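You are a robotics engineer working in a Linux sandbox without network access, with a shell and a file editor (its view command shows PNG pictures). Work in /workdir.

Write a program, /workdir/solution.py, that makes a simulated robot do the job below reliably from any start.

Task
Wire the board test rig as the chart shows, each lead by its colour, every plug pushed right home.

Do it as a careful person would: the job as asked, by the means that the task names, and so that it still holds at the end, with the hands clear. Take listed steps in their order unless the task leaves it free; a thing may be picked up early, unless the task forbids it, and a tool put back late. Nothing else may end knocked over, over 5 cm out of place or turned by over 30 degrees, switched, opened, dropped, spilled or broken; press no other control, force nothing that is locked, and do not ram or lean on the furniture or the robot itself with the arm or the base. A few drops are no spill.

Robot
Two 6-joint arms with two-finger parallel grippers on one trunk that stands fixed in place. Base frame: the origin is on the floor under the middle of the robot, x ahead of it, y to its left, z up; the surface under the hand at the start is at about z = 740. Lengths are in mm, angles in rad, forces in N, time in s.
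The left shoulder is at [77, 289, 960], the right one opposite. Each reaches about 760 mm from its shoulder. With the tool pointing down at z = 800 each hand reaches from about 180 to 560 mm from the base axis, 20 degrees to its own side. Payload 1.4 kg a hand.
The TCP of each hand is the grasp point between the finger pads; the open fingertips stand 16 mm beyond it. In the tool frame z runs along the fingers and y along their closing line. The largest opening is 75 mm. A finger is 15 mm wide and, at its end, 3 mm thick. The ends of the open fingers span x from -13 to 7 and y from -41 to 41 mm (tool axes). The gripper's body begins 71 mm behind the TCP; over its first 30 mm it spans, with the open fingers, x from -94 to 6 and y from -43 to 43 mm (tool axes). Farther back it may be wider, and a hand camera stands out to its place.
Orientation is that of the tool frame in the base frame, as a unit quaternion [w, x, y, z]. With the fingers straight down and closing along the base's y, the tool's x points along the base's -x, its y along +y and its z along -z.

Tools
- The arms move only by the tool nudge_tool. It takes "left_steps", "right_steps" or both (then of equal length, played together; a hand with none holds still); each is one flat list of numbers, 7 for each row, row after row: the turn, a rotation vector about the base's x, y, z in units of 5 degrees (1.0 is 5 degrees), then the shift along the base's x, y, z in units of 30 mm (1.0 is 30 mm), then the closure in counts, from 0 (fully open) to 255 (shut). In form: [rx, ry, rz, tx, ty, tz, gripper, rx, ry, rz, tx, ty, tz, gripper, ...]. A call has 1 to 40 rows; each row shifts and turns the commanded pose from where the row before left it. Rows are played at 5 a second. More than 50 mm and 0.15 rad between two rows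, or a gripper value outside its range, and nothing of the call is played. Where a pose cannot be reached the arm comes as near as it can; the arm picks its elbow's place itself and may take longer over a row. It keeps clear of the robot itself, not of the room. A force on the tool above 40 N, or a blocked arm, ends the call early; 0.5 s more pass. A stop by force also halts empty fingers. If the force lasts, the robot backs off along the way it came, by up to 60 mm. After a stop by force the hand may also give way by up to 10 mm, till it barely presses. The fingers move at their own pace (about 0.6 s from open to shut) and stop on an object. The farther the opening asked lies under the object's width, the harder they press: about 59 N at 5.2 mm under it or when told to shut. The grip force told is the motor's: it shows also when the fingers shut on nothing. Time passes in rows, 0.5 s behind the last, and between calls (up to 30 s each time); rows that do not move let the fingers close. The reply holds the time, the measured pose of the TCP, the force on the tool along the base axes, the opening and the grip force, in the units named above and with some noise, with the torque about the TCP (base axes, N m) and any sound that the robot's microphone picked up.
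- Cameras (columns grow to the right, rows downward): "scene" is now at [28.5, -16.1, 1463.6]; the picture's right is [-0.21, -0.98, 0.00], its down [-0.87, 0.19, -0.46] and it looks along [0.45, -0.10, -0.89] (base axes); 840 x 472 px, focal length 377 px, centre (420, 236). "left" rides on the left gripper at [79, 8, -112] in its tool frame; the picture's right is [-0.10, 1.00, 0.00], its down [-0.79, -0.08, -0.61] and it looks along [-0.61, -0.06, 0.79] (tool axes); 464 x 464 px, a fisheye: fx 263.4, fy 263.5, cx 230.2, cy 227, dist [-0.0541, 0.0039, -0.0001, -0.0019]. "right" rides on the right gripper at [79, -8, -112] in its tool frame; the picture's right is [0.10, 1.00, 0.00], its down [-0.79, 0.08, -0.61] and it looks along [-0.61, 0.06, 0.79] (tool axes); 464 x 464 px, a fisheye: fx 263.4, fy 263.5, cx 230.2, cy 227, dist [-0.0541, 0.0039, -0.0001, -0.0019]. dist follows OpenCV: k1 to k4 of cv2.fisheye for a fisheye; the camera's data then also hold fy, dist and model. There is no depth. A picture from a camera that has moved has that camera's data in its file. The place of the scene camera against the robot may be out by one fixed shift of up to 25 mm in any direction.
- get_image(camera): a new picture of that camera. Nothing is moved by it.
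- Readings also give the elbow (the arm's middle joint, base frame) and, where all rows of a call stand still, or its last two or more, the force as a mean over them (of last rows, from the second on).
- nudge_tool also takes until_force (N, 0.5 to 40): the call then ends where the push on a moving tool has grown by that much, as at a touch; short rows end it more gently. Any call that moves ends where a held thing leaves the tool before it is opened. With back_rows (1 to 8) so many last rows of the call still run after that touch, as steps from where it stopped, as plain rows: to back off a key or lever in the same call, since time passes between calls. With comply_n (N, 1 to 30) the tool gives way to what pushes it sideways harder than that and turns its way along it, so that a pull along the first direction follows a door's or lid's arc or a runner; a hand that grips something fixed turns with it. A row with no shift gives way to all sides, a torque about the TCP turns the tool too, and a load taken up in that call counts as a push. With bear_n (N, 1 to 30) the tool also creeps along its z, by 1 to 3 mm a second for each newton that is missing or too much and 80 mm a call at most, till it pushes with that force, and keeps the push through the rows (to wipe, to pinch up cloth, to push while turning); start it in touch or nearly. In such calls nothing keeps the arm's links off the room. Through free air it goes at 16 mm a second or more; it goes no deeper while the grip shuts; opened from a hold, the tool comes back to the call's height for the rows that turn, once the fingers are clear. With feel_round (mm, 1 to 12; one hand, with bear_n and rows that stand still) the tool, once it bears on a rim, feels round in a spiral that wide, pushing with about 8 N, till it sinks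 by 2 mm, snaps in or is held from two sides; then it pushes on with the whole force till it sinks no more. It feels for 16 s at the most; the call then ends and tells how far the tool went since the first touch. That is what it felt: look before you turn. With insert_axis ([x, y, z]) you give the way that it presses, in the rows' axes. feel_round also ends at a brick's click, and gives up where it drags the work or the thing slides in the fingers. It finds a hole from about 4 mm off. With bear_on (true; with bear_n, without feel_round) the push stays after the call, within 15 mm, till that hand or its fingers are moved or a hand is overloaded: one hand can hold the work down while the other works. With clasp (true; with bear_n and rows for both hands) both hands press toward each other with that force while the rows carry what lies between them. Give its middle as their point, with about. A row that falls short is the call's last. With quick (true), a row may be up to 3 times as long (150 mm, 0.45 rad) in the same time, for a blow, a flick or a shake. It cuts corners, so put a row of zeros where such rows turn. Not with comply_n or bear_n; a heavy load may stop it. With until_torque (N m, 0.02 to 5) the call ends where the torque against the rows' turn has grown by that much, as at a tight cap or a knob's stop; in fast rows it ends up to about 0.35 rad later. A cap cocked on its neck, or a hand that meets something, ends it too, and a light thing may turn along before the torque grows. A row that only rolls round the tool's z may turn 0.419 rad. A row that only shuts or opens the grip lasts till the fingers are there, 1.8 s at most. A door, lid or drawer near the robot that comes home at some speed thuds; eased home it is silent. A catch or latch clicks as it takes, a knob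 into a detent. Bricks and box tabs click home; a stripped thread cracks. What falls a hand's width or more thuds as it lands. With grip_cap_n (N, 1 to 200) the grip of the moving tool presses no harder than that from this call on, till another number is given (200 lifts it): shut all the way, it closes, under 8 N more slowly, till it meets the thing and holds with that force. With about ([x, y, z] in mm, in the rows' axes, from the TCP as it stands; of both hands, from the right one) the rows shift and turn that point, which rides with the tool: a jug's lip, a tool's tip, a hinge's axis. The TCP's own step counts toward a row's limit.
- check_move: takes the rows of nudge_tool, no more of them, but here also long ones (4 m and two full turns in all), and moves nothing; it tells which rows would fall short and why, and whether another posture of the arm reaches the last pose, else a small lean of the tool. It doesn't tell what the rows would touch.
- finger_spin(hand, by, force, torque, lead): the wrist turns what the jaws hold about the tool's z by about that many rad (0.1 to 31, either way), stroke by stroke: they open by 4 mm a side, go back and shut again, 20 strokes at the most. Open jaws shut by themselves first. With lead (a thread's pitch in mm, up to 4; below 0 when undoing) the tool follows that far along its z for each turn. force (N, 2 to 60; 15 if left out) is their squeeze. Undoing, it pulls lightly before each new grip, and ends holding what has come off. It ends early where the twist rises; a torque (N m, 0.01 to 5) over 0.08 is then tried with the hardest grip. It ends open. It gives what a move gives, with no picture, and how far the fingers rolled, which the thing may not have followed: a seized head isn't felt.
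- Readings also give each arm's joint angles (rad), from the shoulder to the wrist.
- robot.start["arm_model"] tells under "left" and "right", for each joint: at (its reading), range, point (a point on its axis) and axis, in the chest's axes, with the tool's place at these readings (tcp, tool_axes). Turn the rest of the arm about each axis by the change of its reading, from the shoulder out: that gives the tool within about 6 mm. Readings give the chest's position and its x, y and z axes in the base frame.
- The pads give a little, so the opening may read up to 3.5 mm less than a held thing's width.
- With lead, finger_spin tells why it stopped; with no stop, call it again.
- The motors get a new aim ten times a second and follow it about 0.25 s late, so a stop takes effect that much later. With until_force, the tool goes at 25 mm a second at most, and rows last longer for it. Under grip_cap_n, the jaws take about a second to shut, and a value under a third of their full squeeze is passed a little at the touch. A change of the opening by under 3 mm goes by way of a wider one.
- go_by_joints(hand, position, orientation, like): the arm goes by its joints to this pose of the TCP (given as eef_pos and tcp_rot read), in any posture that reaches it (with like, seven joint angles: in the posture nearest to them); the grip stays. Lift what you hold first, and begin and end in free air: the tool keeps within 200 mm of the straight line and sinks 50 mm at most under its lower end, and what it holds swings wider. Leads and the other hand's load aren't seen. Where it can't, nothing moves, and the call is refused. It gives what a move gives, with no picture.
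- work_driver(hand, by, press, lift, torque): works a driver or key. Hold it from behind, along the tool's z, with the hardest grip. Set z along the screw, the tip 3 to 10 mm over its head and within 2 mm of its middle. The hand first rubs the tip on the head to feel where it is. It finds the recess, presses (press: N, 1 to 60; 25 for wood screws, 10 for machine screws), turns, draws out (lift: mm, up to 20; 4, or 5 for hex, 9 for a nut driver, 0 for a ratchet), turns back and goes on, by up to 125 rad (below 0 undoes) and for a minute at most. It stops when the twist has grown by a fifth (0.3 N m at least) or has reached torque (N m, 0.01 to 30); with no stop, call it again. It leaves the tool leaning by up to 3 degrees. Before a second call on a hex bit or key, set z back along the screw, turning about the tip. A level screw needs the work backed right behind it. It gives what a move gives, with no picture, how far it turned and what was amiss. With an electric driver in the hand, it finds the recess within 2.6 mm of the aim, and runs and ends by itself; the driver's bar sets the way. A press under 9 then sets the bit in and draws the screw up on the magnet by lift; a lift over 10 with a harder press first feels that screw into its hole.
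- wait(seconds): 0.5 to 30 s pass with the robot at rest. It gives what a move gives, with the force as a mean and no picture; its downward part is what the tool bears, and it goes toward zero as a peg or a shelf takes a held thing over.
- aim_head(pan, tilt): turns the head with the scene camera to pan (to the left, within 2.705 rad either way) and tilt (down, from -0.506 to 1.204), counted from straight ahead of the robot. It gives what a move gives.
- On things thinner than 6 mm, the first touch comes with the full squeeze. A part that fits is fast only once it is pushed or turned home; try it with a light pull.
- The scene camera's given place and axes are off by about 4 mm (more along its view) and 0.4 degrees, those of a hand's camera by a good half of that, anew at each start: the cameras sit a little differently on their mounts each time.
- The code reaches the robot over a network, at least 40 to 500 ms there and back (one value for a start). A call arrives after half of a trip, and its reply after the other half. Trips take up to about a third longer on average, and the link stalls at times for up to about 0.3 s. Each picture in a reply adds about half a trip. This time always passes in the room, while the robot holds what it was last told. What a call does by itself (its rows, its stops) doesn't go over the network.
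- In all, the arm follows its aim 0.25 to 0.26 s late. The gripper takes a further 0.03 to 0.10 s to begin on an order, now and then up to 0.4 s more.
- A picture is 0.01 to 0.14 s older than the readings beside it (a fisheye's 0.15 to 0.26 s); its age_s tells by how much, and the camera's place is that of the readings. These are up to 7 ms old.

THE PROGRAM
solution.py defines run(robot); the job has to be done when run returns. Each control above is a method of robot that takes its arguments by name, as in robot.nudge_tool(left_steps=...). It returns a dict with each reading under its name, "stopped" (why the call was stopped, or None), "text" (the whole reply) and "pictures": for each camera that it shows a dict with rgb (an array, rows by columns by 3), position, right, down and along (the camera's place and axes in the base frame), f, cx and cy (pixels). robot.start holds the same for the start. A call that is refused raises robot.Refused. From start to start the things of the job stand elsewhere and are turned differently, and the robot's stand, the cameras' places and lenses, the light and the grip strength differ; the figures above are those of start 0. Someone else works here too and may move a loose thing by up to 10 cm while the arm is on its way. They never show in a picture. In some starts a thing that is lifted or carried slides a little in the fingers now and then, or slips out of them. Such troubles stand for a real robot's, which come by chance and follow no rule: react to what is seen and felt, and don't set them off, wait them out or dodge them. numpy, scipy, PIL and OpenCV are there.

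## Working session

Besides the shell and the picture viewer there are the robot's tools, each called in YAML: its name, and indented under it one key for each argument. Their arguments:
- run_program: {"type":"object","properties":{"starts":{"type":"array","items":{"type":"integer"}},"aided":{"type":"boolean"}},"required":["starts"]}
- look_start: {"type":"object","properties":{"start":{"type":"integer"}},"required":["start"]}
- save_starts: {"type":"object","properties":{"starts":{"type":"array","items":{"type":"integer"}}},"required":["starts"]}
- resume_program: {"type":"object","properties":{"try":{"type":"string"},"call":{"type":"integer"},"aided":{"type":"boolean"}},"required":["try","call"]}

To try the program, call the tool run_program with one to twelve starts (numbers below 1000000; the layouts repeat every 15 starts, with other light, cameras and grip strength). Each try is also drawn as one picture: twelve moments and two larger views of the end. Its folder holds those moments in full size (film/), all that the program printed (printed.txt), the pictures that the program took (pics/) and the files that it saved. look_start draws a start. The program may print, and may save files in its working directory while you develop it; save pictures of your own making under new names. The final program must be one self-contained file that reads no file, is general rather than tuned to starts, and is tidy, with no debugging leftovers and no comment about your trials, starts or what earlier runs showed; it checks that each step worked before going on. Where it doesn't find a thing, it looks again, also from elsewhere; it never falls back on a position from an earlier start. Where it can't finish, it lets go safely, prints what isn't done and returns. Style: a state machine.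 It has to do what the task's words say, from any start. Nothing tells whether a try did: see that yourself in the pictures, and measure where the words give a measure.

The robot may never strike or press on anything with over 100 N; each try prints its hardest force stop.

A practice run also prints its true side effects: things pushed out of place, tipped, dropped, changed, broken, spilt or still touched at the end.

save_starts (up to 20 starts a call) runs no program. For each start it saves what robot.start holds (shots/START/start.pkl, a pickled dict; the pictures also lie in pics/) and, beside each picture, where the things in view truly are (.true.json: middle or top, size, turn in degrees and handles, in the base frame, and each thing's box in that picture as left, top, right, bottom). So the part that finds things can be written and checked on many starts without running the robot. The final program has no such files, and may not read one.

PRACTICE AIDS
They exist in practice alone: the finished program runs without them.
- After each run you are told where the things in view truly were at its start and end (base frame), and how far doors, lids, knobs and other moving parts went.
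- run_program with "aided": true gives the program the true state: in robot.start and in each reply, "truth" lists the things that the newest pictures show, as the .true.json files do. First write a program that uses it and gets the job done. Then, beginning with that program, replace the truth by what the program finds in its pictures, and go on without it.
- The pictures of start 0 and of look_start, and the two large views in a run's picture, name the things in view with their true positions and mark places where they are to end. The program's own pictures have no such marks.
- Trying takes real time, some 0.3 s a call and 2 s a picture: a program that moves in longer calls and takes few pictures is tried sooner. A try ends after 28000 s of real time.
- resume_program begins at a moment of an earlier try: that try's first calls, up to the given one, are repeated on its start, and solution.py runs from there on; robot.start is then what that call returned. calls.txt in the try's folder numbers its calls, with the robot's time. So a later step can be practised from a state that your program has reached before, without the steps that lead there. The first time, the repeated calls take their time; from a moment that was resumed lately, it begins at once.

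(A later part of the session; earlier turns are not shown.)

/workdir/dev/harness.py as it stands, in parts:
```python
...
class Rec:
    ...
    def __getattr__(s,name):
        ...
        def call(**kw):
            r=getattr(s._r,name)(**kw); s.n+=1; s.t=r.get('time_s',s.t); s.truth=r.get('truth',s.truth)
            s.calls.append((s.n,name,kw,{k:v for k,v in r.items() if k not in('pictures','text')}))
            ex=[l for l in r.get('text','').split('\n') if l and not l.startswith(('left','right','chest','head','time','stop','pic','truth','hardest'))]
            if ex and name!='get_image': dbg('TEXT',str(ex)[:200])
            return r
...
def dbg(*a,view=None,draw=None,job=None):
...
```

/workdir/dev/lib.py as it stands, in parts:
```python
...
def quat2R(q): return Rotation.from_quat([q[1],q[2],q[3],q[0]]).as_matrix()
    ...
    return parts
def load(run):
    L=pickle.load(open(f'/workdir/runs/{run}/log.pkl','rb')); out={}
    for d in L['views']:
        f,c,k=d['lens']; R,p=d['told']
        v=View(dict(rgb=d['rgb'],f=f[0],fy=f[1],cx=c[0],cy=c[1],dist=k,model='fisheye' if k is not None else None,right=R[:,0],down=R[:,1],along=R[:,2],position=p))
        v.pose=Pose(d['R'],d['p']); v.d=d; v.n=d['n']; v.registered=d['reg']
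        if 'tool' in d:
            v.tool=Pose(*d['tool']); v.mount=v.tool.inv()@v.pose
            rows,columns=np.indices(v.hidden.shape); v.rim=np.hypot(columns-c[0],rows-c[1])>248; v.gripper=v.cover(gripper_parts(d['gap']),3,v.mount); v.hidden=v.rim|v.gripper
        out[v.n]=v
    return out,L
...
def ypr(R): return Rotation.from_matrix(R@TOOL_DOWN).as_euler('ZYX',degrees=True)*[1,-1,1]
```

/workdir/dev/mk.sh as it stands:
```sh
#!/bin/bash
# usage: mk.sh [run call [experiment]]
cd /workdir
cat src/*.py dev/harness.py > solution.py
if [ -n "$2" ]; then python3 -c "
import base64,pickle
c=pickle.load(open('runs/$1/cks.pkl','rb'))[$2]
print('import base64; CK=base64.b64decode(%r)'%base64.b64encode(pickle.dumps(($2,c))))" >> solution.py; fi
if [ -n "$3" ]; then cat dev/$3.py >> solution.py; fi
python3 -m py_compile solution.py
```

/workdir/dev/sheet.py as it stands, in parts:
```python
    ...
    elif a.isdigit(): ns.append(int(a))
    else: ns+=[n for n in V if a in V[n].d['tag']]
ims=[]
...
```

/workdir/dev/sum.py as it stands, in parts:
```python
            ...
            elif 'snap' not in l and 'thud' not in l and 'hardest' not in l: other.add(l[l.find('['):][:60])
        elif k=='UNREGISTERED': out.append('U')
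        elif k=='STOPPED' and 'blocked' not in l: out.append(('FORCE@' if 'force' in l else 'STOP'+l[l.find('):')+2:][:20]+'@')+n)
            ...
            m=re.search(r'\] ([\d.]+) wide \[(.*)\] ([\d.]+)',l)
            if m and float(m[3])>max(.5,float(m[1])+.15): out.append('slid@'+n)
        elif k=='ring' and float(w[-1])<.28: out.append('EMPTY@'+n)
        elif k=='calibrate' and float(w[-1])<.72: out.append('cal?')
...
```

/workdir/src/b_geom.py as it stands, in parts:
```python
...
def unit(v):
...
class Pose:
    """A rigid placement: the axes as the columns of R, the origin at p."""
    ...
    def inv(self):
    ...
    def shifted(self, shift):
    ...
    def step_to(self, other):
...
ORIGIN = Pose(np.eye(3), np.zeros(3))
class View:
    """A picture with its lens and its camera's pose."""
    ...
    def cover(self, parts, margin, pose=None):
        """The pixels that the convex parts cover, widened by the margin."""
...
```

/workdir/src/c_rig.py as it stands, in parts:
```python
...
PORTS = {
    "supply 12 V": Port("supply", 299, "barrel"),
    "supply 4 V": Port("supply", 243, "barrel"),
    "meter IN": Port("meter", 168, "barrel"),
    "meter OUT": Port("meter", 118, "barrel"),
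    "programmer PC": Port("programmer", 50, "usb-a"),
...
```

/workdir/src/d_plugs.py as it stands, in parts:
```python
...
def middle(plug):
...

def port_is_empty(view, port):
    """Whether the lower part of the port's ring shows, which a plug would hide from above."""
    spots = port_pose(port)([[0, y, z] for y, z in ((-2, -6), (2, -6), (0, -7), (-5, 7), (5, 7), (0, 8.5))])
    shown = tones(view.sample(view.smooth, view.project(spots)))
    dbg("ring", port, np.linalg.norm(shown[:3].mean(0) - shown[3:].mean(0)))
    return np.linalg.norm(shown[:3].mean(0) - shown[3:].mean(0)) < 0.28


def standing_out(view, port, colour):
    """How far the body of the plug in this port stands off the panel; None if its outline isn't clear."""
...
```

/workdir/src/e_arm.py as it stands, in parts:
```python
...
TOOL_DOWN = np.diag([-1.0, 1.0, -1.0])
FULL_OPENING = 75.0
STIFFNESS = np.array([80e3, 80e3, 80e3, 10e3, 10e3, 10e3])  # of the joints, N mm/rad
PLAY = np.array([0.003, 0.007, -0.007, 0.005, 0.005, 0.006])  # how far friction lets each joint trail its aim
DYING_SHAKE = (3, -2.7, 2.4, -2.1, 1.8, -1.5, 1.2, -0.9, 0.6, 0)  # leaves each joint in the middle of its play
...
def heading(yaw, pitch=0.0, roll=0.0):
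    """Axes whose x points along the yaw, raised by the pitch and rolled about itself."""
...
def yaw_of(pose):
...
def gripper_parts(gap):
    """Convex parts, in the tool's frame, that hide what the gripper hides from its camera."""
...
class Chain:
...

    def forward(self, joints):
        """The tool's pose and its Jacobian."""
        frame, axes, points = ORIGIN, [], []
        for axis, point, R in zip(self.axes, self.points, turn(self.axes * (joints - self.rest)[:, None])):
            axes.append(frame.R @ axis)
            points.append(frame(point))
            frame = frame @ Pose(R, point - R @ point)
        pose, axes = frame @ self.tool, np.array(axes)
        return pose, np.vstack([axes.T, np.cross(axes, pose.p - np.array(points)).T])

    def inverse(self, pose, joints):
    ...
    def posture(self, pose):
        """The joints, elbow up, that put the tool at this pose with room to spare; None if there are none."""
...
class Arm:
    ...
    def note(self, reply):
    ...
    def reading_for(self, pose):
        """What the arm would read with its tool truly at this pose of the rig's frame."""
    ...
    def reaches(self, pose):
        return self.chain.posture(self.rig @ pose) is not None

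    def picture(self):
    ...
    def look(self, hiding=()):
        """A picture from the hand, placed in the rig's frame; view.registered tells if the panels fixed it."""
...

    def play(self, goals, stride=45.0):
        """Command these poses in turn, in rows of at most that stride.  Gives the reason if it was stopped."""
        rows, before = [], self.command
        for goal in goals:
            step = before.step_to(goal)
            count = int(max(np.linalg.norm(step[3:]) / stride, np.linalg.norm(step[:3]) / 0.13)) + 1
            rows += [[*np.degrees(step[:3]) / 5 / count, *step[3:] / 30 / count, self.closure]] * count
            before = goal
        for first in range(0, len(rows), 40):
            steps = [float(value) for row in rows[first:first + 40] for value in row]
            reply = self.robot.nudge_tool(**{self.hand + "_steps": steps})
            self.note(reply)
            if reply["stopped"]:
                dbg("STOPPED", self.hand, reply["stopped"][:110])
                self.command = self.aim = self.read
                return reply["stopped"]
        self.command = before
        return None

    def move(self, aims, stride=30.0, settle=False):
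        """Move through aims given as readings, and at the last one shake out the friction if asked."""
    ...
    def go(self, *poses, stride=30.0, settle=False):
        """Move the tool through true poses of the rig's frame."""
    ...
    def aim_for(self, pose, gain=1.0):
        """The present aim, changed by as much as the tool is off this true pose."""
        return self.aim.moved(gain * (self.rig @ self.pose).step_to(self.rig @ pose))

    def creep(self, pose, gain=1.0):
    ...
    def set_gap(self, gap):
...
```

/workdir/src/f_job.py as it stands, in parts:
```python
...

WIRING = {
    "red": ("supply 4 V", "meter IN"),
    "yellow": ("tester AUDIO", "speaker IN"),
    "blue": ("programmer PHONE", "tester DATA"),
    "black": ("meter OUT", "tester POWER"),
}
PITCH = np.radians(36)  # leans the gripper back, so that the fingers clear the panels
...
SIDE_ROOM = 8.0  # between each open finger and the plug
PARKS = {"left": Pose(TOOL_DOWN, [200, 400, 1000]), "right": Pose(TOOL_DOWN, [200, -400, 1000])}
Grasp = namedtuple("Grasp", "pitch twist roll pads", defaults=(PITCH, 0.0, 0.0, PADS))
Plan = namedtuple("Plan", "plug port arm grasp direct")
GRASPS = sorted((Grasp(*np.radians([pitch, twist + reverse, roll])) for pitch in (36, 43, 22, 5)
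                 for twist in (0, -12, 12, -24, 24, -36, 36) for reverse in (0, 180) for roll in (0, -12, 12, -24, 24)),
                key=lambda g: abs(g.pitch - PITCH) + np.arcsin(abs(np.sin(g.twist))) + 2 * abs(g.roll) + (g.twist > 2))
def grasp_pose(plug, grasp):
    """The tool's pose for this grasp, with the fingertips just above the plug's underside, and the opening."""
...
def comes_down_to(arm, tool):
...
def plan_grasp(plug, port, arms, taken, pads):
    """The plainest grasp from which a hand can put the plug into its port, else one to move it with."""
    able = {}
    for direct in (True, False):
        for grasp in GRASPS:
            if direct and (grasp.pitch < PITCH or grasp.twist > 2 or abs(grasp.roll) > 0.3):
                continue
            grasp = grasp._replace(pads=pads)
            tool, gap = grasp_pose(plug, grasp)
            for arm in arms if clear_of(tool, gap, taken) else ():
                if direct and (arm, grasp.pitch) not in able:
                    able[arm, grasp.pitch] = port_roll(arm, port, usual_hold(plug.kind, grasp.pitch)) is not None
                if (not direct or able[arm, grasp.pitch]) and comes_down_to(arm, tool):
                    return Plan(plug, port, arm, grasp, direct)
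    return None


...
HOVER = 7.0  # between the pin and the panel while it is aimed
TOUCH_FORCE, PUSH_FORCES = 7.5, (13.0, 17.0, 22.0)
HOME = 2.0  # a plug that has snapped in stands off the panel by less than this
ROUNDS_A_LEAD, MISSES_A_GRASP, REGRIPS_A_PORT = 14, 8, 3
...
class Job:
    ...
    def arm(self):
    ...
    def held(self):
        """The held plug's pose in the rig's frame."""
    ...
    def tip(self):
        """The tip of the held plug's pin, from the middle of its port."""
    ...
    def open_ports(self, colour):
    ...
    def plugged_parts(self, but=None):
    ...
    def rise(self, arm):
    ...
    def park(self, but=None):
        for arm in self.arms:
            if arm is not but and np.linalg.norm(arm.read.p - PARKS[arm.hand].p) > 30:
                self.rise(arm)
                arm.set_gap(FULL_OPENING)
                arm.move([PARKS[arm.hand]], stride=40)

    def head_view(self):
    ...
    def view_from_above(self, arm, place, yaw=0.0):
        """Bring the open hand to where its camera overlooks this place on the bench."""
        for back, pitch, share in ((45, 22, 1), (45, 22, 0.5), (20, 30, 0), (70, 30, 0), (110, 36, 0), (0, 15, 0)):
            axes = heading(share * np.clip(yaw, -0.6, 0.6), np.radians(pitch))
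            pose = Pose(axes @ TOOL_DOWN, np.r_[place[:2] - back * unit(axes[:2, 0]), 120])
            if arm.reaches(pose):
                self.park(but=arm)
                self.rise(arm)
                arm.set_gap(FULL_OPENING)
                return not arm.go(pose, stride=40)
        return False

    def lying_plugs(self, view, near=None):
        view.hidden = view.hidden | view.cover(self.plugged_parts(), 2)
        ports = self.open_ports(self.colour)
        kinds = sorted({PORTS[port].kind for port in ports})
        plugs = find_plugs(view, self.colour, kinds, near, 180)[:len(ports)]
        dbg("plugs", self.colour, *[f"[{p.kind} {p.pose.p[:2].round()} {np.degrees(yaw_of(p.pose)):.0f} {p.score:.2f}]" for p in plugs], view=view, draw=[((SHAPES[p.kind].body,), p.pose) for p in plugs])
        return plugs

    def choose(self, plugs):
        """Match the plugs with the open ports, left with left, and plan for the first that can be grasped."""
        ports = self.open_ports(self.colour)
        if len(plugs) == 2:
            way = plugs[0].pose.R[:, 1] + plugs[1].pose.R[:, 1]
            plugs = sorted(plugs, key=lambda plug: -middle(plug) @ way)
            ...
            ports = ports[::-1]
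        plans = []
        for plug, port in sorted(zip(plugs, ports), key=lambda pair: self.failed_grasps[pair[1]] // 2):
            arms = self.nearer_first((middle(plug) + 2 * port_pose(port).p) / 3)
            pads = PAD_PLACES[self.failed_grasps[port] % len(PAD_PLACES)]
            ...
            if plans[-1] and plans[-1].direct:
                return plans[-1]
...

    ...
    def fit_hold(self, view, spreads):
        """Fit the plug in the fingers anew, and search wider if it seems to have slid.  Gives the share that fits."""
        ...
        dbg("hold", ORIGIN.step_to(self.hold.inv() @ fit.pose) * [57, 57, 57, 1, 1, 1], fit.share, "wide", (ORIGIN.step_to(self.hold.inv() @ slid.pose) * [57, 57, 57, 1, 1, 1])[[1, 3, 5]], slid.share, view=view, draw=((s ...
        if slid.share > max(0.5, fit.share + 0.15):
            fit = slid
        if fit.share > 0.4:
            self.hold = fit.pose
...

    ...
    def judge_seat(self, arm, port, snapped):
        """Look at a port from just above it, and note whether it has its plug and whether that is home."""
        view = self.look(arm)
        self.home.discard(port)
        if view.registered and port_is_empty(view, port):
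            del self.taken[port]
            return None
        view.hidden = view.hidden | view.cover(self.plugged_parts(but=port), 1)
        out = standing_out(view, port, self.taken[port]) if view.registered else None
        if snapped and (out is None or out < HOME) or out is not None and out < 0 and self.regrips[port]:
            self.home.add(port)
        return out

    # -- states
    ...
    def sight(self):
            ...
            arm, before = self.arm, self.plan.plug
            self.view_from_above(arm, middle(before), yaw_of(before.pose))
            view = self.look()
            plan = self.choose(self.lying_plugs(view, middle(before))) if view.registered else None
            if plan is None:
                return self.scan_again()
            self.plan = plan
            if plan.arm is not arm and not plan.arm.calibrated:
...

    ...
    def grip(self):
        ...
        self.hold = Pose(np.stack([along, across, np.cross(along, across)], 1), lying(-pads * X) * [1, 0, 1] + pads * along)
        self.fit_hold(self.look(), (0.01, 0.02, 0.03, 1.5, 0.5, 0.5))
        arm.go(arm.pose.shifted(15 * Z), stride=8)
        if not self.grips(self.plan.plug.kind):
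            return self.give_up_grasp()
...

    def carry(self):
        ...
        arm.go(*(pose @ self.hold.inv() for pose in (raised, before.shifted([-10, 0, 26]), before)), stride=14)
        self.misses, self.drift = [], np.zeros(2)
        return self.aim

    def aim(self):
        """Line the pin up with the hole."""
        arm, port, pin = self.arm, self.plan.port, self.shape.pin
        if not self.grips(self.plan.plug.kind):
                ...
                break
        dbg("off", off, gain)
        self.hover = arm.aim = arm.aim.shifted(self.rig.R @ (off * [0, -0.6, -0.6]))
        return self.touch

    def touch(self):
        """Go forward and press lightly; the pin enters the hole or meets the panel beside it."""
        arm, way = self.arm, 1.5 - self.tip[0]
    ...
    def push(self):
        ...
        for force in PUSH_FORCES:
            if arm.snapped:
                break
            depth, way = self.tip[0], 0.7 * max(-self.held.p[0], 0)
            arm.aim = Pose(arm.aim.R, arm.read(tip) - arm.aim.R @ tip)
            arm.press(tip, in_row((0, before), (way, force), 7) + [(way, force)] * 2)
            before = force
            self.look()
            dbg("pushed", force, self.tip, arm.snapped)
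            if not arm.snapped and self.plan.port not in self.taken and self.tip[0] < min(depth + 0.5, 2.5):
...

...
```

View /workdir/v/a.png

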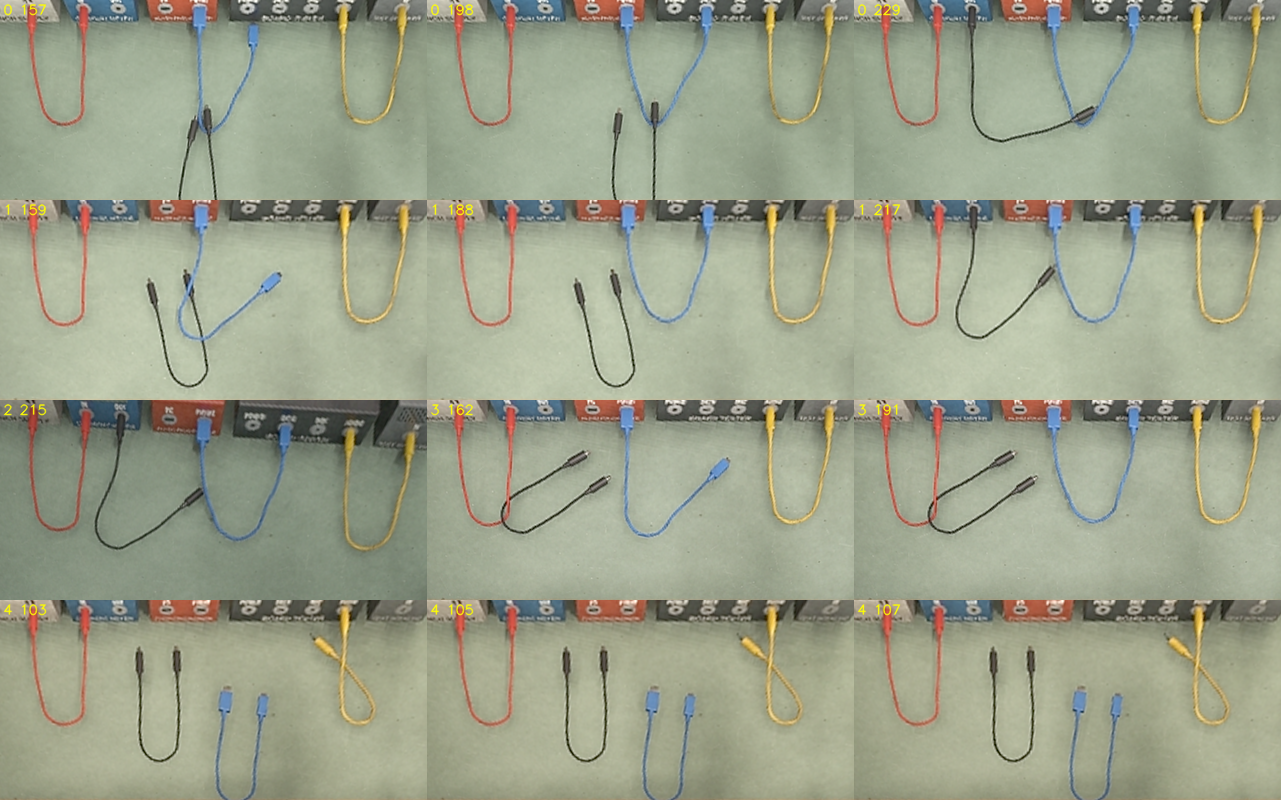

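```bash
cd /workdir/dev; python3 - <<'E'
s=open('lib.py').read()
old=s[s.index('def load(run):'):s.index("KINDS=")]
new='''class Views(dict):
    def __getitem__(s,n):
        d=dict.__getitem__(s,n)
        f,c,k=d['lens']; R,p=d['told']
        v=View(dict(rgb=d['rgb'],f=f[0],fy=f[1],cx=c[0],cy=c[1],dist=k,model='fisheye' if k is not None else None,right=R[:,0],down=R[:,1],along=R[:,2],position=p))
        v.pose=Pose(d['R'],d['p']); v.d=d; v.n=d['n']; v.registered=d['reg']
        if 'tool' in d:
            v.tool=Pose(*d['tool']); v.mount=v.tool.inv()@v.pose
            rows,columns=np.indices(v.hidden.shape); v.rim=np.hypot(columns-c[0],rows-c[1])>248; v.gripper=v.cover(gripper_parts(d['gap']),3,v.mount); v.hidden=v.rim|v.gripper
        return v
    def raw(s,n): return dict.__getitem__(s,n)
def load(run):
    L=pickle.load(open(f'/workdir/runs/{run}/log.pkl','rb'))
    return Views({d['n']:d for d in L['views']}),L
'''
open('lib.py','w').write(s.replace(old,new))
E
sed -i "s/if a in V\[n\].d\['tag'\]/if a in V.raw(n)['tag']/; s/f\"{n} {V\[n\].d\['tag'\]}\"/f\"{n} {V.raw(n)['tag']}\"/" sheet.py; python3 v3.py; df -h /workdir | tail -1; du -sh /workdir/runs
```

```text
4 ['183   241 hold [ 0.    0.3  -0.39  0.93 -0.03  0.27] 0.82 wide [0.42 0.6  0.38] 0.82']
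4 ['185   243 hold [-0.01  0.24  0.01  0.06  0.01  0.12] 0.50 wide [ 4.05 -0.04 -1.48] 0.80']
0 ['248   340 hold [ 0.    0.26 -1.9  -0.43  0.25 -0.28] 0.42 wide [-0.16  0.82  1.48] 0.53']
0 ['250   341 hold [ 0.   -0.08  0.03 -0.05 -0.17 -0.12] 0.62 wide [ 6.07 -0.15 -0.31] 1.00']
7 ['754  1090 hold [-0.    0.   -1.64  1.13  0.12  0.41] 0.86 wide [0.64 0.52 1.03] 0.95']
7 ['756  1091 hold [ 0.    0.04  0.09  0.04 -0.11  0.17] 0.76 wide [ 1.92 -0.34  0.43] 1.00']
1 []
1 ['109   177 hold [ 0.   -0.74  0.16 -0.26  0.12  0.01] 0.58 wide [-3.07  0.37  0.31] 0.81']
4 []
4 ['82   110 hold [-0.   -0.67 -0.72  0.4  -0.08  0.18] 0.76 wide [-2.46  0.5   0.59] 0.96']
4 []
4 ['220   293 hold [0.01 0.38 0.17 0.68 0.13 0.11] 0.45 wide [10.52 -0.37 -4.16] 0.77']
/dev/vda        252G  3.6G   78G   5% /
2.1G	/workdir/runs
```

View /workdir/v/a.png

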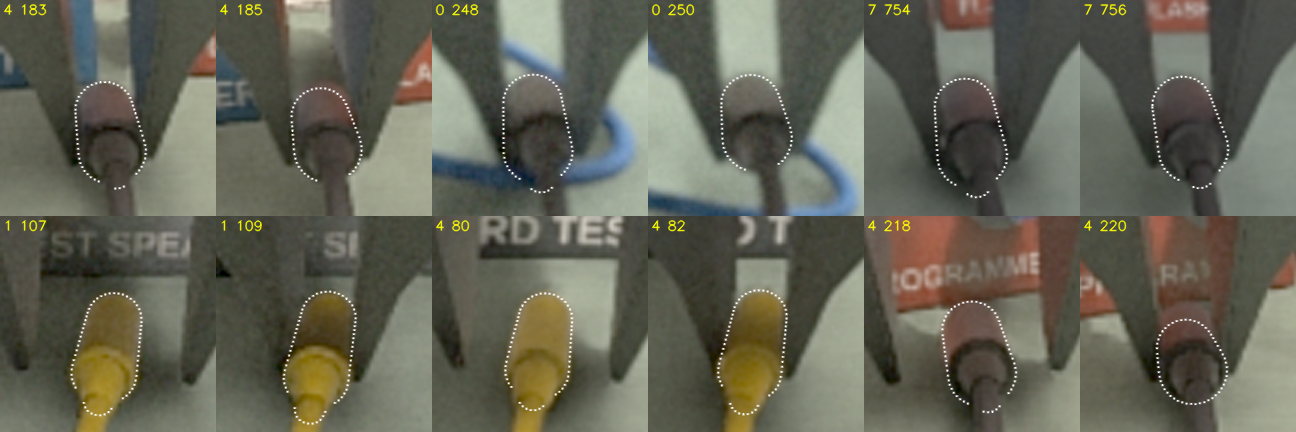

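```bash
cd /workdir; cp -r src dev/src_v2; python3 - <<'E'
def sub(f,old,new):
    s=open(f).read(); assert s.count(old)==1,(f,s.count(old),old[:60]); open(f,'w').write(s.replace(old,new))
E_='src/e_arm.py'; J='src/f_job.py'; D='src/d_plugs.py'
sub(E_,'''    def forward(self, joints):
        """The tool's pose and its Jacobian."""
        frame, axes, points = ORIGIN, [], []''','''    def hinges(self, joints):
        """The tool's pose, and each joint's axis and a point on it."""
        frame, axes, points = ORIGIN, [], []''')
sub(E_,'''        pose, axes = frame @ self.tool, np.array(axes)
        return pose, np.vstack([axes.T, np.cross(axes, pose.p - np.array(points)).T])
''','''        return frame @ self.tool, np.array(axes), np.array(points)

    def forward(self, joints):
        """The tool's pose and its Jacobian."""
        pose, axes, points = self.hinges(joints)
        return pose, np.vstack([axes.T, np.cross(axes, pose.p - points).T])
''')
sub(E_,'''FULL_OPENING = 75.0
''','''FULL_OPENING = 75.0
WALL_LIMIT = 400.0  # the bench stands in a corner: elbow and wrist stay to the right of this y
''')
sub(E_,'''        return self.chain.posture(self.rig @ pose) is not None
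''','''        joints = self.chain.posture(self.rig @ pose)
        return joints is not None and self.rig.inv()(self.chain.hinges(joints)[2][2:])[:, 1].max() < WALL_LIMIT

    def may_go(self, *poses):
        """Ask the robot whether the tool can go through these poses without the arm meeting the robot itself."""
        goals = [self.command, *(self.reading_for(pose) for pose in poses)]
        steps = [value for before, goal in zip(goals, goals[1:]) for value in self.row(before.step_to(goal))]
        reply = self.robot.check_move(**{self.hand + "_steps": steps})
        if "every row is in reach" not in reply["text"]: dbg("NOGO", self.hand, poses[-1].p, reply["text"][:150])
        return "every row is in reach" in reply["text"]
''')
sub(E_,'''    def play(self, goals, stride=45.0):''','''    def row(self, step):
        return [float(value) for value in (*np.degrees(step[:3]) / 5, *step[3:] / 30, self.closure)]

    def play(self, goals, stride=45.0):''')
sub(E_,'''            rows += [[*np.degrees(step[:3]) / 5 / count, *step[3:] / 30 / count, self.closure]] * count''','''            rows += [self.row(step / count)] * count''')
sub(E_,'''            steps = [float(value) for row in rows[first:first + 40] for value in row]
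            reply = self.robot.nudge_tool(**{self.hand + "_steps": steps})
            self.note(reply)
            if reply["stopped"]:
                dbg("STOPPED", self.hand, reply["stopped"][:110])
                self.command = self.aim = self.read
                return reply["stopped"]
''','''            reply = self.robot.nudge_tool(**{self.hand + "_steps": sum(rows[first:first + 40], [])})
            self.note(reply)
            trouble = reply["stopped"] or next((key for key in reply if "out of reach" in key), None)
            if trouble:
                dbg("STOPPED", self.hand, trouble[:110])
                self.command = self.aim = self.read
                return trouble
''')
sub(J,'''WIRING = {
''','''WIRING = {  # in the order of work, which keeps the loose ends from swinging under the leads that are in
''')
sub(J,'''("meter OUT", "tester POWER")''','''("tester POWER", "meter OUT")''')
sub(J,'''PARKS = {"left": Pose(TOOL_DOWN, [200, 400, 1000]), "right": Pose(TOOL_DOWN, [200, -400, 1000])}
''','''PARKS = {"left": [(200, 400, 1000), (220, 350, 1000), (240, 300, 1000)], "right": [(200, -400, 1000)]}
''')
sub(J,'''    able = {}
    for direct in (True, False):
        for grasp in GRASPS:
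            if direct and (grasp.pitch < PITCH or grasp.twist > 2 or abs(grasp.roll) > 0.3):
                continue
''','''    able, refusals = {}, Counter()
    for direct in (True, False):
        for grasp in GRASPS:
            faces_panels = np.cos(yaw_of(plug.pose) + grasp.twist) > 0.35
            if not faces_panels or direct and (grasp.pitch < PITCH or grasp.twist > 2 or abs(grasp.roll) > 0.3):
                continue
''')
sub(J,'''                if (not direct or able[arm, grasp.pitch]) and comes_down_to(arm, tool):
                    return Plan(plug, port, arm, grasp, direct)
''','''                if (not direct or able[arm, grasp.pitch]) and refusals[arm, direct] < 8 and comes_down_to(arm, tool):
                    if arm.may_go(tool.shifted(60 * Z), tool):
                        return Plan(plug, port, arm, grasp, direct)
                    refusals[arm, direct] += 1
''')
sub(J,'''            if arm is not but and np.linalg.norm(arm.read.p - PARKS[arm.hand].p) > 30:
                self.rise(arm)
                arm.set_gap(FULL_OPENING)
                arm.move([PARKS[arm.hand]], stride=40)
''','''            parks = [Pose(TOOL_DOWN, place) for place in PARKS[arm.hand]]
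            park = next((park for park in parks if self.rig and arm.reaches(self.rig.inv() @ park)), parks[-1])
            if arm is not but and np.linalg.norm(arm.read.p - park.p) > 30:
                self.rise(arm)
                arm.set_gap(FULL_OPENING)
                arm.move([park], stride=40)
''')
sub(J,'''        for back, pitch, share in ((45, 22, 1), (45, 22, 0.5), (20, 30, 0), (70, 30, 0), (110, 36, 0), (0, 15, 0)):
            axes = heading(share * np.clip(yaw, -0.6, 0.6), np.radians(pitch))
            pose = Pose(axes @ TOOL_DOWN, np.r_[place[:2] - back * unit(axes[:2, 0]), 120])
            if arm.reaches(pose):
                self.park(but=arm)
                self.rise(arm)
                arm.set_gap(FULL_OPENING)
                return not arm.go(pose, stride=40)
        return False
''','''        for turned in (np.clip(yaw, -0.6, 0.6), 0, -0.6, 0.6):
            for back, pitch in ((45, 22), (20, 30), (70, 30), (110, 36), (10, 10), (-15, 15)):
                axes = heading(turned, np.radians(pitch))
                pose = Pose(axes @ TOOL_DOWN, np.r_[place[:2] - back * unit(axes[:2, 0]), 120])
                if arm.reaches(pose):
                    self.park(but=arm)
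                    self.rise(arm)
                    arm.set_gap(FULL_OPENING)
                    if arm.may_go(pose):
                        return not arm.go(pose, stride=40)
        return False
''')
sub(J,'''        ports = self.open_ports(self.colour)
        if len(plugs) == 2:''','''        ports = sorted(self.open_ports(self.colour), key=lambda port: -PORTS[port].y)
        if len(plugs) == 2:''')
sub(J,'''        plans = []
        for plug, port in sorted(zip(plugs, ports), key=lambda pair: self.failed_grasps[pair[1]] // 2):
''','''
        def rank(pair):
            """An end waits if it has failed twice or would be carried over the other one."""
            port = pair[1]
            outward = np.sign(2 * PORTS[port].y - sum(PORTS[name].y for name in ports))
            room = min((outward * (PORTS[port].y - middle(plug)[1]) for plug in plugs if plug is not pair[0]), default=0)
            return self.failed_grasps[port] // 2, -min(room, 40), self.wiring[self.colour].index(port)

        plans = []
        for plug, port in sorted(zip(plugs, ports), key=rank):
''')
sub(J,'''        if slid.share > max(0.5, fit.share + 0.15):
            fit = slid
''','''        if slid.share > max(0.5, fit.share + 0.15) and (self.colour != "black" or len(self.misses) == 2):
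            fit = slid
''')
sub(J,'''        view = self.look(arm)
        self.home.discard(port)
        if view.registered and port_is_empty(view, port):
            del self.taken[port]
            return None
        view.hidden = view.hidden | view.cover(self.plugged_parts(but=port), 1)
        out = standing_out(view, port, self.taken[port]) if view.registered else None
        if snapped and (out is None or out < HOME) or out is not None and out < 0 and self.regrips[port]:
            self.home.add(port)
        return out
''','''        view = self.look(arm)
        self.home.discard(port)
        view.hidden = view.hidden | view.cover(self.plugged_parts(but=port), 1)
        out = standing_out(view, port, self.taken[port]) if view.registered else None
        if view.registered and ring_unevenness(view, port) < (0.13 if snapped or out is not None else 0.25):
            del self.taken[port]
        elif snapped if out is None else out < HOME and (snapped or self.regrips[port]):
            self.home.add(port)
        return out
''')
sub(J,'HOME = 2.0  # a plug that has snapped in stands off the panel by less than this','HOME = 3.0  # a plug that has snapped in is seen to stand off the panel by less than this')
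sub(D,'''def port_is_empty(view, port):
    """Whether the lower part of the port's ring shows, which a plug would hide from above."""''','''def ring_unevenness(view, port):
    """How much the lower part of the port's ring, which a plug would hide from above, differs from the upper."""''')
sub(D,'''shown[3:].mean(0)) < 0.28''','''shown[3:].mean(0))''')
sub(J,'''            self.view_from_above(arm, middle(before), yaw_of(before.pose))
            view = self.look()
''','''            if not self.view_from_above(arm, middle(before), yaw_of(before.pose)):
                self.park(but=arm)
                arm.go(grasp_pose(before, self.plan.grasp)[0].shifted(60 * Z), stride=30)
            view = self.look()
''')
sub(J,'''        self.fit_hold(self.look(), (0.01, 0.02, 0.03, 1.5, 0.5, 0.5))
        arm.go(arm.pose.shifted(15 * Z), stride=8)
''','''        self.misses, self.drift = [], np.zeros(2)
        self.fit_hold(self.look(), (0.01, 0.02, 0.03, 1.5, 0.5, 0.5))
        way = self.held.R[:, 0] * [1, 1, 0]
        drawn = arm.pose.shifted(14 * Z - 22 * way)  # out from under any lead that runs across the pin
        arm.go(drawn if way[0] > 0 and arm.reaches(drawn) else arm.pose.shifted(14 * Z), stride=8)
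''')
sub(J,'''        self.misses, self.drift = [], np.zeros(2)
        return self.aim
''','''        return self.aim
''')
sub(J,'''        dbg("off", off, gain)
''','''        dbg("off", off, gain)
        if not seen or np.linalg.norm(off) > 6:
            self.misses.append(off[1:])
            arm.go(goal.shifted([-25, 0, 15]) @ self.hold.inv(), goal.shifted(-HOVER * X) @ self.hold.inv(), stride=12)
            return self.aim
''')
sub(J,'''            depth, way = self.tip[0], 0.7 * max(-self.held.p[0], 0)
''','''            way = 0.7 * max(-self.held.p[0], 0)
''')
sub(J,'''            self.look()
            dbg("pushed", force, self.tip, arm.snapped)
            if not arm.snapped and self.plan.port not in self.taken and self.tip[0] < min(depth + 0.5, 2.5):
                return self.back_off
''','''            if arm.snapped:
                break
            self.fit_hold(self.look(), (0.01, 0.02, 0.01, 1.0, 0.3, 0.5))
            dbg("pushed", force, self.tip, arm.snapped)
            entered = self.tip[0] > 2.3 and np.linalg.norm(self.tip[1:]) < 1.4 + 0.1 * self.tip[0]
            if not (arm.snapped or entered or self.plan.port in self.taken):
                return self.back_off
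''')
E
python3 - <<'E'
s=open('/workdir/dev/sum.py').read()
s=s.replace("float(w[-1])<.28","float(w[-1])<.14").replace("elif k=='UNREGISTERED'","elif k=='NOGO': out.append('x')\n        elif k=='pushed': out.append('p')\n        elif k=='UNREGISTERED'")
s=s.replace("out.append('slid@'+n)","out.append('slid@'+n) if max(abs(float(x))/l for x,l in zip(m[2].split(),(5,2,1.5)))>1 else None")
open('/workdir/dev/sum.py','w').write(s)
h=open('/workdir/dev/harness.py').read()
h=h.replace("if ex and name!='get_image'","if ex and name not in('get_image','check_move')")
open('/workdir/dev/harness.py','w').write(h)
E
dev/mk.sh
```

```text
(no output)
```

run_program:
  starts: [7,5,6,8]
  aided: true

```text
start 7: the program ran to its end; ended at 1694 s after 2009 calls; force stops 5, the hardest at 40 N; side effects: none; picture: runs/018_start7/film.png
truly, at the start (base frame, mm): red lead middle [275.0, 345.0, 743.0]; red plug middle [297.0, 436.0, 746.0], turned -31.0 degrees; red plug middle [345.0, 407.0, 746.0], turned -31.0 degrees; black lead middle [290.0, 204.0, 743.0]; black plug middle [328.0, 290.0, 746.0], turned -41.0 degrees; black plug middle [370.0, 253.0, 746.0], turned -41.0 degrees; blue lead middle [429.0, 136.0, 742.0]; blue plug middle [450.0, 227.0, 744.0], turned -30.0 degrees; blue plug middle [498.0, 198.0, 744.0], turned -30.0 degrees; yellow lead middle [599.0, 30.0, 743.0]; yellow plug middle [623.0, 122.0, 745.0], turned -32.0 degrees; yellow plug middle [670.0, 93.0, 745.0], turned -32.0 degrees
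truly, at the end (base frame, mm): red lead middle [242.0, 349.0, 743.0]; red plug middle [236.0, 448.0, 746.0], turned -16.0 degrees; red plug middle [323.0, 409.0, 746.0], turned -34.0 degrees; black lead middle [384.0, 288.0, 761.0]; black plug middle [372.0, 407.0, 770.0], turned -45.0 degrees; black plug middle [503.0, 275.0, 771.0], turned -47.0 degrees; blue lead middle [435.0, 223.0, 756.0]; blue plug middle [455.0, 323.0, 770.0], turned -45.0 degrees; blue plug middle [535.0, 242.0, 770.0], turned -45.0 degrees; yellow lead middle [570.0, 86.0, 757.0]; yellow plug middle [603.0, 179.0, 770.0], turned -45.0 degrees; yellow plug middle [663.0, 118.0, 770.0], turned -44.0 degrees
Not done: red lead in supply 4 V, red lead in meter IN

start 5: the program ran to its end; ended at 462 s after 325 calls; force stops 0; side effects: none; picture: runs/018_start5/film.png
truly, at the start (base frame, mm): red lead middle [307.0, 138.0, 743.0]; red plug middle [399.0, 155.0, 746.0], turned -97.0 degrees; red plug middle [392.0, 100.0, 746.0], turned -97.0 degrees; black lead middle [310.0, 36.0, 743.0]; black plug middle [403.0, 41.0, 746.0], turned -104.0 degrees; black plug middle [389.0, -14.0, 746.0], turned -104.0 degrees; blue lead middle [315.0, -69.0, 742.0]; blue plug middle [405.0, -92.0, 744.0], turned -122.0 degrees; blue plug middle [375.0, -139.0, 744.0], turned -122.0 degrees; yellow lead middle [360.0, -222.0, 743.0]; yellow plug middle [450.0, -189.0, 745.0], turned -87.0 degrees; yellow plug middle [453.0, -245.0, 745.0], turned -87.0 degrees; orange back cover middle [416.0, -550.0, 768.0], turned -90.0 degrees; rugged phone middle [435.0, -550.0, 759.0], turned -90.0 degrees
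truly, at the end (base frame, mm): red lead middle [413.0, 162.0, 758.0]; red plug middle [501.0, 200.0, 770.0], turned -90.0 degrees; red plug middle [501.0, 125.0, 770.0], turned -90.0 degrees; black lead middle [425.0, -19.0, 762.0]; black plug middle [501.0, 75.0, 770.0], turned -90.0 degrees; black plug middle [500.0, -112.0, 771.0], turned -91.0 degrees; blue lead middle [415.0, -100.0, 757.0]; blue plug middle [500.0, -43.0, 770.0], turned -90.0 degrees; blue plug middle [499.0, -158.0, 770.0], turned -90.0 degrees; yellow lead middle [413.0, -293.0, 758.0]; yellow plug middle [503.0, -250.0, 770.0], turned -90.0 degrees; yellow plug middle [503.0, -335.0, 770.0], turned -90.0 degrees; orange back cover middle [416.0, -550.0, 768.0], turned -90.0 degrees; rugged phone middle [435.0, -550.0, 759.0], turned -90.0 degrees; burnt port board middle [365.0, -690.0, 756.0], turned -90.0 degrees; board rest middle [365.0, -690.0, 746.0], turned -90.0 degrees
All leads are plugged in and home.

start 6: the program ran to its end; ended at 408 s after 283 calls; force stops 0; side effects: none; picture: runs/018_start6/film.png
truly, at the start (base frame, mm): red lead middle [284.0, 252.0, 743.0]; red plug middle [375.0, 228.0, 746.0], turned -122.0 degrees; red plug middle [345.0, 181.0, 746.0], turned -122.0 degrees; black lead middle [313.0, 108.0, 743.0]; black plug middle [405.0, 127.0, 746.0], turned -96.0 degrees; black plug middle [399.0, 71.0, 746.0], turned -96.0 degrees; blue lead middle [373.0, 35.0, 742.0]; blue plug middle [463.0, 59.0, 744.0], turned -92.0 degrees; blue plug middle [460.0, 3.0, 744.0], turned -92.0 degrees; yellow lead middle [340.0, -71.0, 743.0]; yellow plug middle [436.0, -67.0, 745.0], turned -105.0 degrees; yellow plug middle [421.0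, -121.0, 745.0], turned -105.0 degrees; orange back cover middle [416.0, -450.0, 768.0], turned -90.0 degrees; rugged phone middle [435.0, -450.0, 759.0], turned -90.0 degrees
truly, at the end (base frame, mm): red lead middle [413.0, 262.0, 758.0]; red plug middle [501.0, 300.0, 770.0], turned -90.0 degrees; red plug middle [501.0, 225.0, 770.0], turned -90.0 degrees; black lead middle [425.0, 81.0, 762.0]; black plug middle [501.0, 175.0, 771.0], turned -90.0 degrees; black plug middle [501.0, -12.0, 770.0], turned -91.0 degrees; blue lead middle [415.0, 0.0, 757.0]; blue plug middle [500.0, 57.0, 770.0], turned -90.0 degrees; blue plug middle [499.0, -58.0, 770.0], turned -90.0 degrees; yellow lead middle [414.0, -193.0, 757.0]; yellow plug middle [503.0, -150.0, 770.0], turned -90.0 degrees; yellow plug middle [503.0, -235.0, 770.0], turned -90.0 degrees; orange back cover middle [416.0, -450.0, 768.0], turned -90.0 degrees; burnt port board middle [365.0, -590.0, 756.0], turned -90.0 degrees; rugged phone middle [435.0, -450.0, 759.0], turned -90.0 degrees; board rest middle [365.0, -590.0, 746.0], turned -90.0 degrees
All leads are plugged in and home.

start 8: the program ran to its end; ended at 441 s after 286 calls; force stops 0; side effects: none; picture: runs/018_start8/film.png
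truly, at the start (base frame, mm): red lead middle [259.0, 142.0, 743.0]; red plug middle [335.0, 198.0, 746.0], turned -71.0 degrees; red plug middle [352.0, 145.0, 746.0], turned -71.0 degrees; black lead middle [223.0, 27.0, 743.0]; black plug middle [310.0, 56.0, 746.0], turned -90.0 degrees; black plug middle [315.0, -7.0, 746.0], turned -95.0 degrees; blue lead middle [335.0, -18.0, 742.0]; blue plug middle [422.0, 15.0, 744.0], turned -88.0 degrees; blue plug middle [425.0, -41.0, 744.0], turned -87.0 degrees; yellow lead middle [305.0, -229.0, 743.0]; yellow plug middle [392.0, -190.0, 745.0], turned -83.0 degrees; yellow plug middle [399.0, -246.0, 745.0], turned -83.0 degrees; orange back cover middle [366.0, -500.0, 768.0], turned -90.0 degrees; rugged phone middle [385.0, -500.0, 759.0], turned -90.0 degrees
truly, at the end (base frame, mm): red lead middle [363.0, 212.0, 760.0]; red plug middle [451.0, 250.0, 770.0], turned -90.0 degrees; red plug middle [451.0, 175.0, 771.0], turned -91.0 degrees; black lead middle [375.0, 30.0, 763.0]; black plug middle [451.0, 124.0, 771.0], turned -88.0 degrees; black plug middle [450.0, -62.0, 771.0], turned -91.0 degrees; blue lead middle [365.0, -50.0, 757.0]; blue plug middle [450.0, 7.0, 770.0], turned -90.0 degrees; blue plug middle [449.0, -108.0, 770.0], turned -91.0 degrees; yellow lead middle [364.0, -242.0, 758.0]; yellow plug middle [453.0, -200.0, 770.0], turned -90.0 degrees; yellow plug middle [453.0, -285.0, 770.0], turned -90.0 degrees; orange back cover middle [366.0, -500.0, 768.0], turned -90.0 degrees; rugged phone middle [385.0, -500.0, 759.0], turned -90.0 degrees; burnt port board middle [315.0, -640.0, 756.0], turned -90.0 degrees; board rest middle [315.0, -640.0, 746.0], turned -90.0 degrees
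All leads are plugged in and home.
```

```bash
cd /workdir; python3 dev/sum.py 018; grep -v TEXT runs/018_start7/dbg.txt | head -70 | cut -c1-230
```

```text
018:5 | 13 L:4V * | 44 L:IN * | 78 R:IN * | 107 R:AUDIO * | 140 R:PHONE * | 171 R:DATA * | 202 R:POWER slid@214 * | 235 L:OUT d d d | 276 L:OUT * || 325 calls 462s 
018:6 | 13 L:4V * | 46 L:IN[36,12,0] * | 80 R:IN * | 113 R:AUDIO * | 146 L:PHONE * | 177 R:DATA * | 208 L:POWER slid@220 * | 239 L:OUT * || 283 calls 408s 
018:7 x x x | 16 L:4V STOP 27    29 STOPPED le@27 STOP 29    31 STOPPED le@29 STOP 31    32 STOPPED le@31 STOP 33    33 STOPPED le@33 STOP 35    35 STOPPED le@35 STOP 37    36 STOPPED le@37 STOP 39    37 STOPPED le@39 STOP 41    39 STOPPED le@41 STOP 43    40 STOPPED le@43 STOP 45    41 STOPPED le@45 STOP 47    43 STOPPED le@47 STOP 49    44 STOPPED le@49 STOP 51    46 STOPPED le@51 STOP 53    47 STOPPE ... ,0] U U U U U * | 1869 L:PHONE * | 1906 L:DATA * | 1939 L:POWER * | 1972 L:OUT[36,-24,0] * || 2009 calls 1694s 
018:8 | 13 L:4V STOP 22    26 STOPPED le@22 * | 44 L:IN * | 80 R:AUDIO * | 113 R:IN * | 142 L:PHONE * | 173 R:DATA * | 206 R:POWER STOP215   324 STOPPED ri@215 STOP217   326 STOPPED ri@217 p * | 243 R:OUT[36,-12,0] * || 286 calls 441s 
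   0     0 state find_rig
   3     4 state next_lead
   3     4 state survey
   5     7 plugs red [barrel [-31. 195.] 14 0.69] [barrel [-17. 140.] 12 0.68]
   6     7 state calibrate
   7     7 NOGO left [-175.    191.51  120.  ] left hand would fall short: row 1 (row 1: the arm would meet the robot's body; short by 76.0 mm and 0.454 rad; no clear posture reaches the last pose 
   8     7 NOGO left [-150.    191.51  120.  ] left hand would fall short: row 1 (row 1: the arm would meet the robot's body; short by 74.0 mm and 0.471 rad; no clear posture reaches the last pose 
   9     7 NOGO left [-200.    191.51  120.  ] left hand would fall short: row 1 (row 1: the arm would meet the robot's body; short by 91.0 mm and 0.541 rad; no clear posture reaches the last pose 
  12    11 calibrate left [ 2.35 -2.79 -2.78] 0.89
  12    11 state sight
  15    13 plugs red [barrel [-32. 195.] 14 0.87] [barrel [-19. 141.] 14 0.87]
  16    13 track [-31.67 194.73   6.03] [13.59  0.75  0.04] share 1.00
  16    13 state straddle
  16    13 plan left supply 4 V [36.  0.  0.] 17.00 True
  18    16 track [-31.58 194.77   6.2 ] [13.62  1.95  0.04] share 0.98
  22    24 track [-31.61 194.82   6.09] [13.98  1.63  0.09] share 0.93
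  22    24 down 0.71 0.28 1.36 False
  22    24 state grip
  23    25 gap 10.30
  24    25 hold [ 0.    0.56 -0.05  0.   -0.16  0.02] 0.70 wide [ 1.71 -0.71  0.13] 0.73
  26    27 hold [-0.    0.3   0.06  0.02 -0.04  0.08] 0.79 wide [ 0.52 -0.28  0.15] 0.79
  26    27 state carry
  27    29 STOPPED left left hand out of reach, approached as far as the arm can
  27    29 state aim
  28    29 hold [-0.   -0.22  0.   -0.05 -0.07 -0.09] 0.75 wide [-1.02  0.17  0.09] 0.76
  29    31 STOPPED left left hand out of reach, approached as far as the arm can
  31    32 STOPPED left left hand out of reach, approached as far as the arm can
  33    33 STOPPED left left hand out of reach, approached as far as the arm can
  35    35 STOPPED left left hand out of reach, approached as far as the arm can
  37    36 STOPPED left left hand out of reach, approached as far as the arm can
  38    36 off [-30.16 -38.3   24.97] 0.70
  39    37 STOPPED left left hand out of reach, approached as far as the arm can
  39    37 state aim
  40    37 hold [-0.   -0.16 -0.05 -0.   -0.02  0.02] 0.77 wide [-0.66 -0.11  0.14] 0.79
  41    39 STOPPED left left hand out of reach, approached as far as the arm can
  43    40 STOPPED left left hand out of reach, approached as far as the arm can
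  45    41 STOPPED left left hand out of reach, approached as far as the arm can
  47    43 STOPPED left left hand out of reach, approached as far as the arm can
  49    44 STOPPED left left hand out of reach, approached as far as the arm can
  50    44 off [-30.23 -38.26  25.01] 0.70
  51    46 STOPPED left left hand out of reach, approached as far as the arm can
  51    46 state aim
  52    46 hold [-0.   -0.02 -0.01 -0.01  0.   -0.02] 0.73 wide [-0.06 -0.04 -0.  ] 0.79
  53    47 STOPPED left left hand out of reach, approached as far as the arm can
  55    48 STOPPED left left hand out of reach, approached as far as the arm can
  57    50 STOPPED left left hand out of reach, approached as far as the arm can
  59    51 STOPPED left left hand out of reach, approached as far as the arm can
  61    52 STOPPED left left hand out of reach, approached as far as the arm can
  62    52 off [-30.2  -38.16  24.97] 0.70
  63    54 STOPPED left left hand out of reach, approached as far as the arm can
  63    54 state aim
  64    54 hold [-0.    0.18 -0.05 -0.    0.01 -0.01] 0.73 wide [ 0.51 -0.1  -0.03] 0.77
  65    55 STOPPED left left hand out of reach, approached as far as the arm can
  67    56 STOPPED left left hand out of reach, approached as far as the arm can
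  69    58 STOPPED left left hand out of reach, approached as far as the arm can
  71    59 STOPPED left left hand out of reach, approached as far as the arm can
  73    60 STOPPED left left hand out of reach, approached as far as the arm can
  74    60 off [-30.31 -38.1   24.96] 0.70
  75    62 STOPPED left left hand out of reach, approached as far as the arm can
  75    62 state aim
  76    62 hold [-0.01  0.03  0.01  0.   -0.01  0.02] 0.75 wide [ 0.4  -0.18  0.02] 0.77
  77    63 STOPPED left left hand out of reach, approached as far as the arm can
  79    64 STOPPED left left hand out of reach, approached as far as the arm can
  81    66 STOPPED left left hand out of reach, approached as far as the arm can
  83    67 STOPPED left left hand out of reach, approached as far as the arm can
  85    68 STOPPED left left hand out of reach, approached as far as the arm can
  86    68 off [-30.27 -38.09  24.95] 0.70
  87    70 STOPPED left left hand out of reach, approached as far as the arm can
  87    70 state aim
  88    70 hold [-0.01 -0.17  0.02  0.01 -0.03  0.06] 0.77 wide [-0.46 -0.08  0.15] 0.77
```

```bash
cd /workdir/dev; python3 - <<'E'
from lib import *
for run,ns in (('018_start7',(25,27,29)),('018_start8',(21,22,215,217))):
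    V,L=load(run)
    for n,name,kw,r in L['calls']:
        if n in ns:
            h='left' if 'left_steps' in kw else 'right'
            rows=np.array(kw.get(h+'_steps',[0]*7)).reshape(-1,7)
            print(n,name,len(rows),(rows.sum(0)[:6]*[5,5,5,30,30,30]),{k:v for k,v in r.items() if not k.startswith(('right_','left_','chest','head','truth'))},r.get(h+'_eef_pos'),r.get(h+'_joint angles'),ypr(quat2R(r[h+'_tcp_rot'])))
    del V,L
E
grep -A3 "^  27 " /workdir/runs/018_start7/calls.txt | cut -c1-300; grep "^ *2[1-3] \|^ *21[3-9] " /workdir/runs/018_start8/dbg.txt | cut -c1-200
```

```text
25 nudge_tool 4 [  0.11   0.22   0.1  -10.74 -18.89  14.42] {'stopped': None, 'time_s': 27.0, "left joints allow a turn about the tool's z of": [0.175, -1.396]} [280.0, 410.5, 769.3] [-0.239, 0.145, 0.0, 2.8, -0.283, 2.054, 0.597] [52.81 37.77  5.85]
27 nudge_tool 11 [ -1.82   0.93 -13.62 -22.97  60.69   8.55] {'stopped': None, 'time_s': 29.3, 'left hand out of reach, approached as far as the arm can': "row 5 (row 5: the arm would meet the robot's body; short by 8.0 mm and 0.035 rad)", "left joints allow a turn about the tool's z of": [0.0, -1.396]} [271.7, 425.1, 804.7] [-0.342, -0.087, 0.0, 2.791, -0.099, 1.969, 0.443] [49.37 37.19  5.87]
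29 nudge_tool 15 [ -0.33   0.31 -10.03 -10.77  52.51 -24.76] {'stopped': None, 'time_s': 30.7, 'left hand out of reach, approached as far as the arm can': "row 1 (row 1: the arm would meet the robot's body; short by 12.0 mm and 0.035 rad)", "left joints allow a turn about the tool's z of": [0.0, -1.396]} [271.6, 425.2, 804.7] [-0.342, -0.087, 0.0, 2.791, -0.099, 1.967, 0.44] [49.06 37.17  5.97]
  21    25 hold [ 0.01  0.05  0.08 -0.09 -0.02  0.03] 0.69 wide [0.18 0.95 0.24] 0.76
  22    26 STOPPED left left hand out of reach, approached as far as the arm can
  23    26 hold [ 0.01  0.03 -0.18  0.02  0.05  0.09] 0.78 wide [-0.33 -0.33  0.3 ] 0.81
  23    26 state carry
 213   323 gap 10.50
 214   323 hold [0.   0.62 0.04 0.74 0.19 0.12] 0.86 wide [ 3.24 -0.03 -0.11] 0.85
 215   324 STOPPED right right hand out of reach, approached as far as the arm can
 216   324 hold [-0.    0.12 -0.02 -0.01  0.04 -0.11] 0.86 wide [ 1.45  0.35 -0.48] 0.90
 216   324 state carry
 217   326 STOPPED right right hand out of reach, approached as far as the arm can
 217   326 state aim
 218   326 hold [ 0.    0.38  0.12  0.05 -0.02  0.02] 0.95 wide [ 1.65  0.45 -0.42] 0.95Traceback (most recent call last):
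  File "<stdin>", line 8, in <module>
KeyError: 'right_tcp_rot'
```

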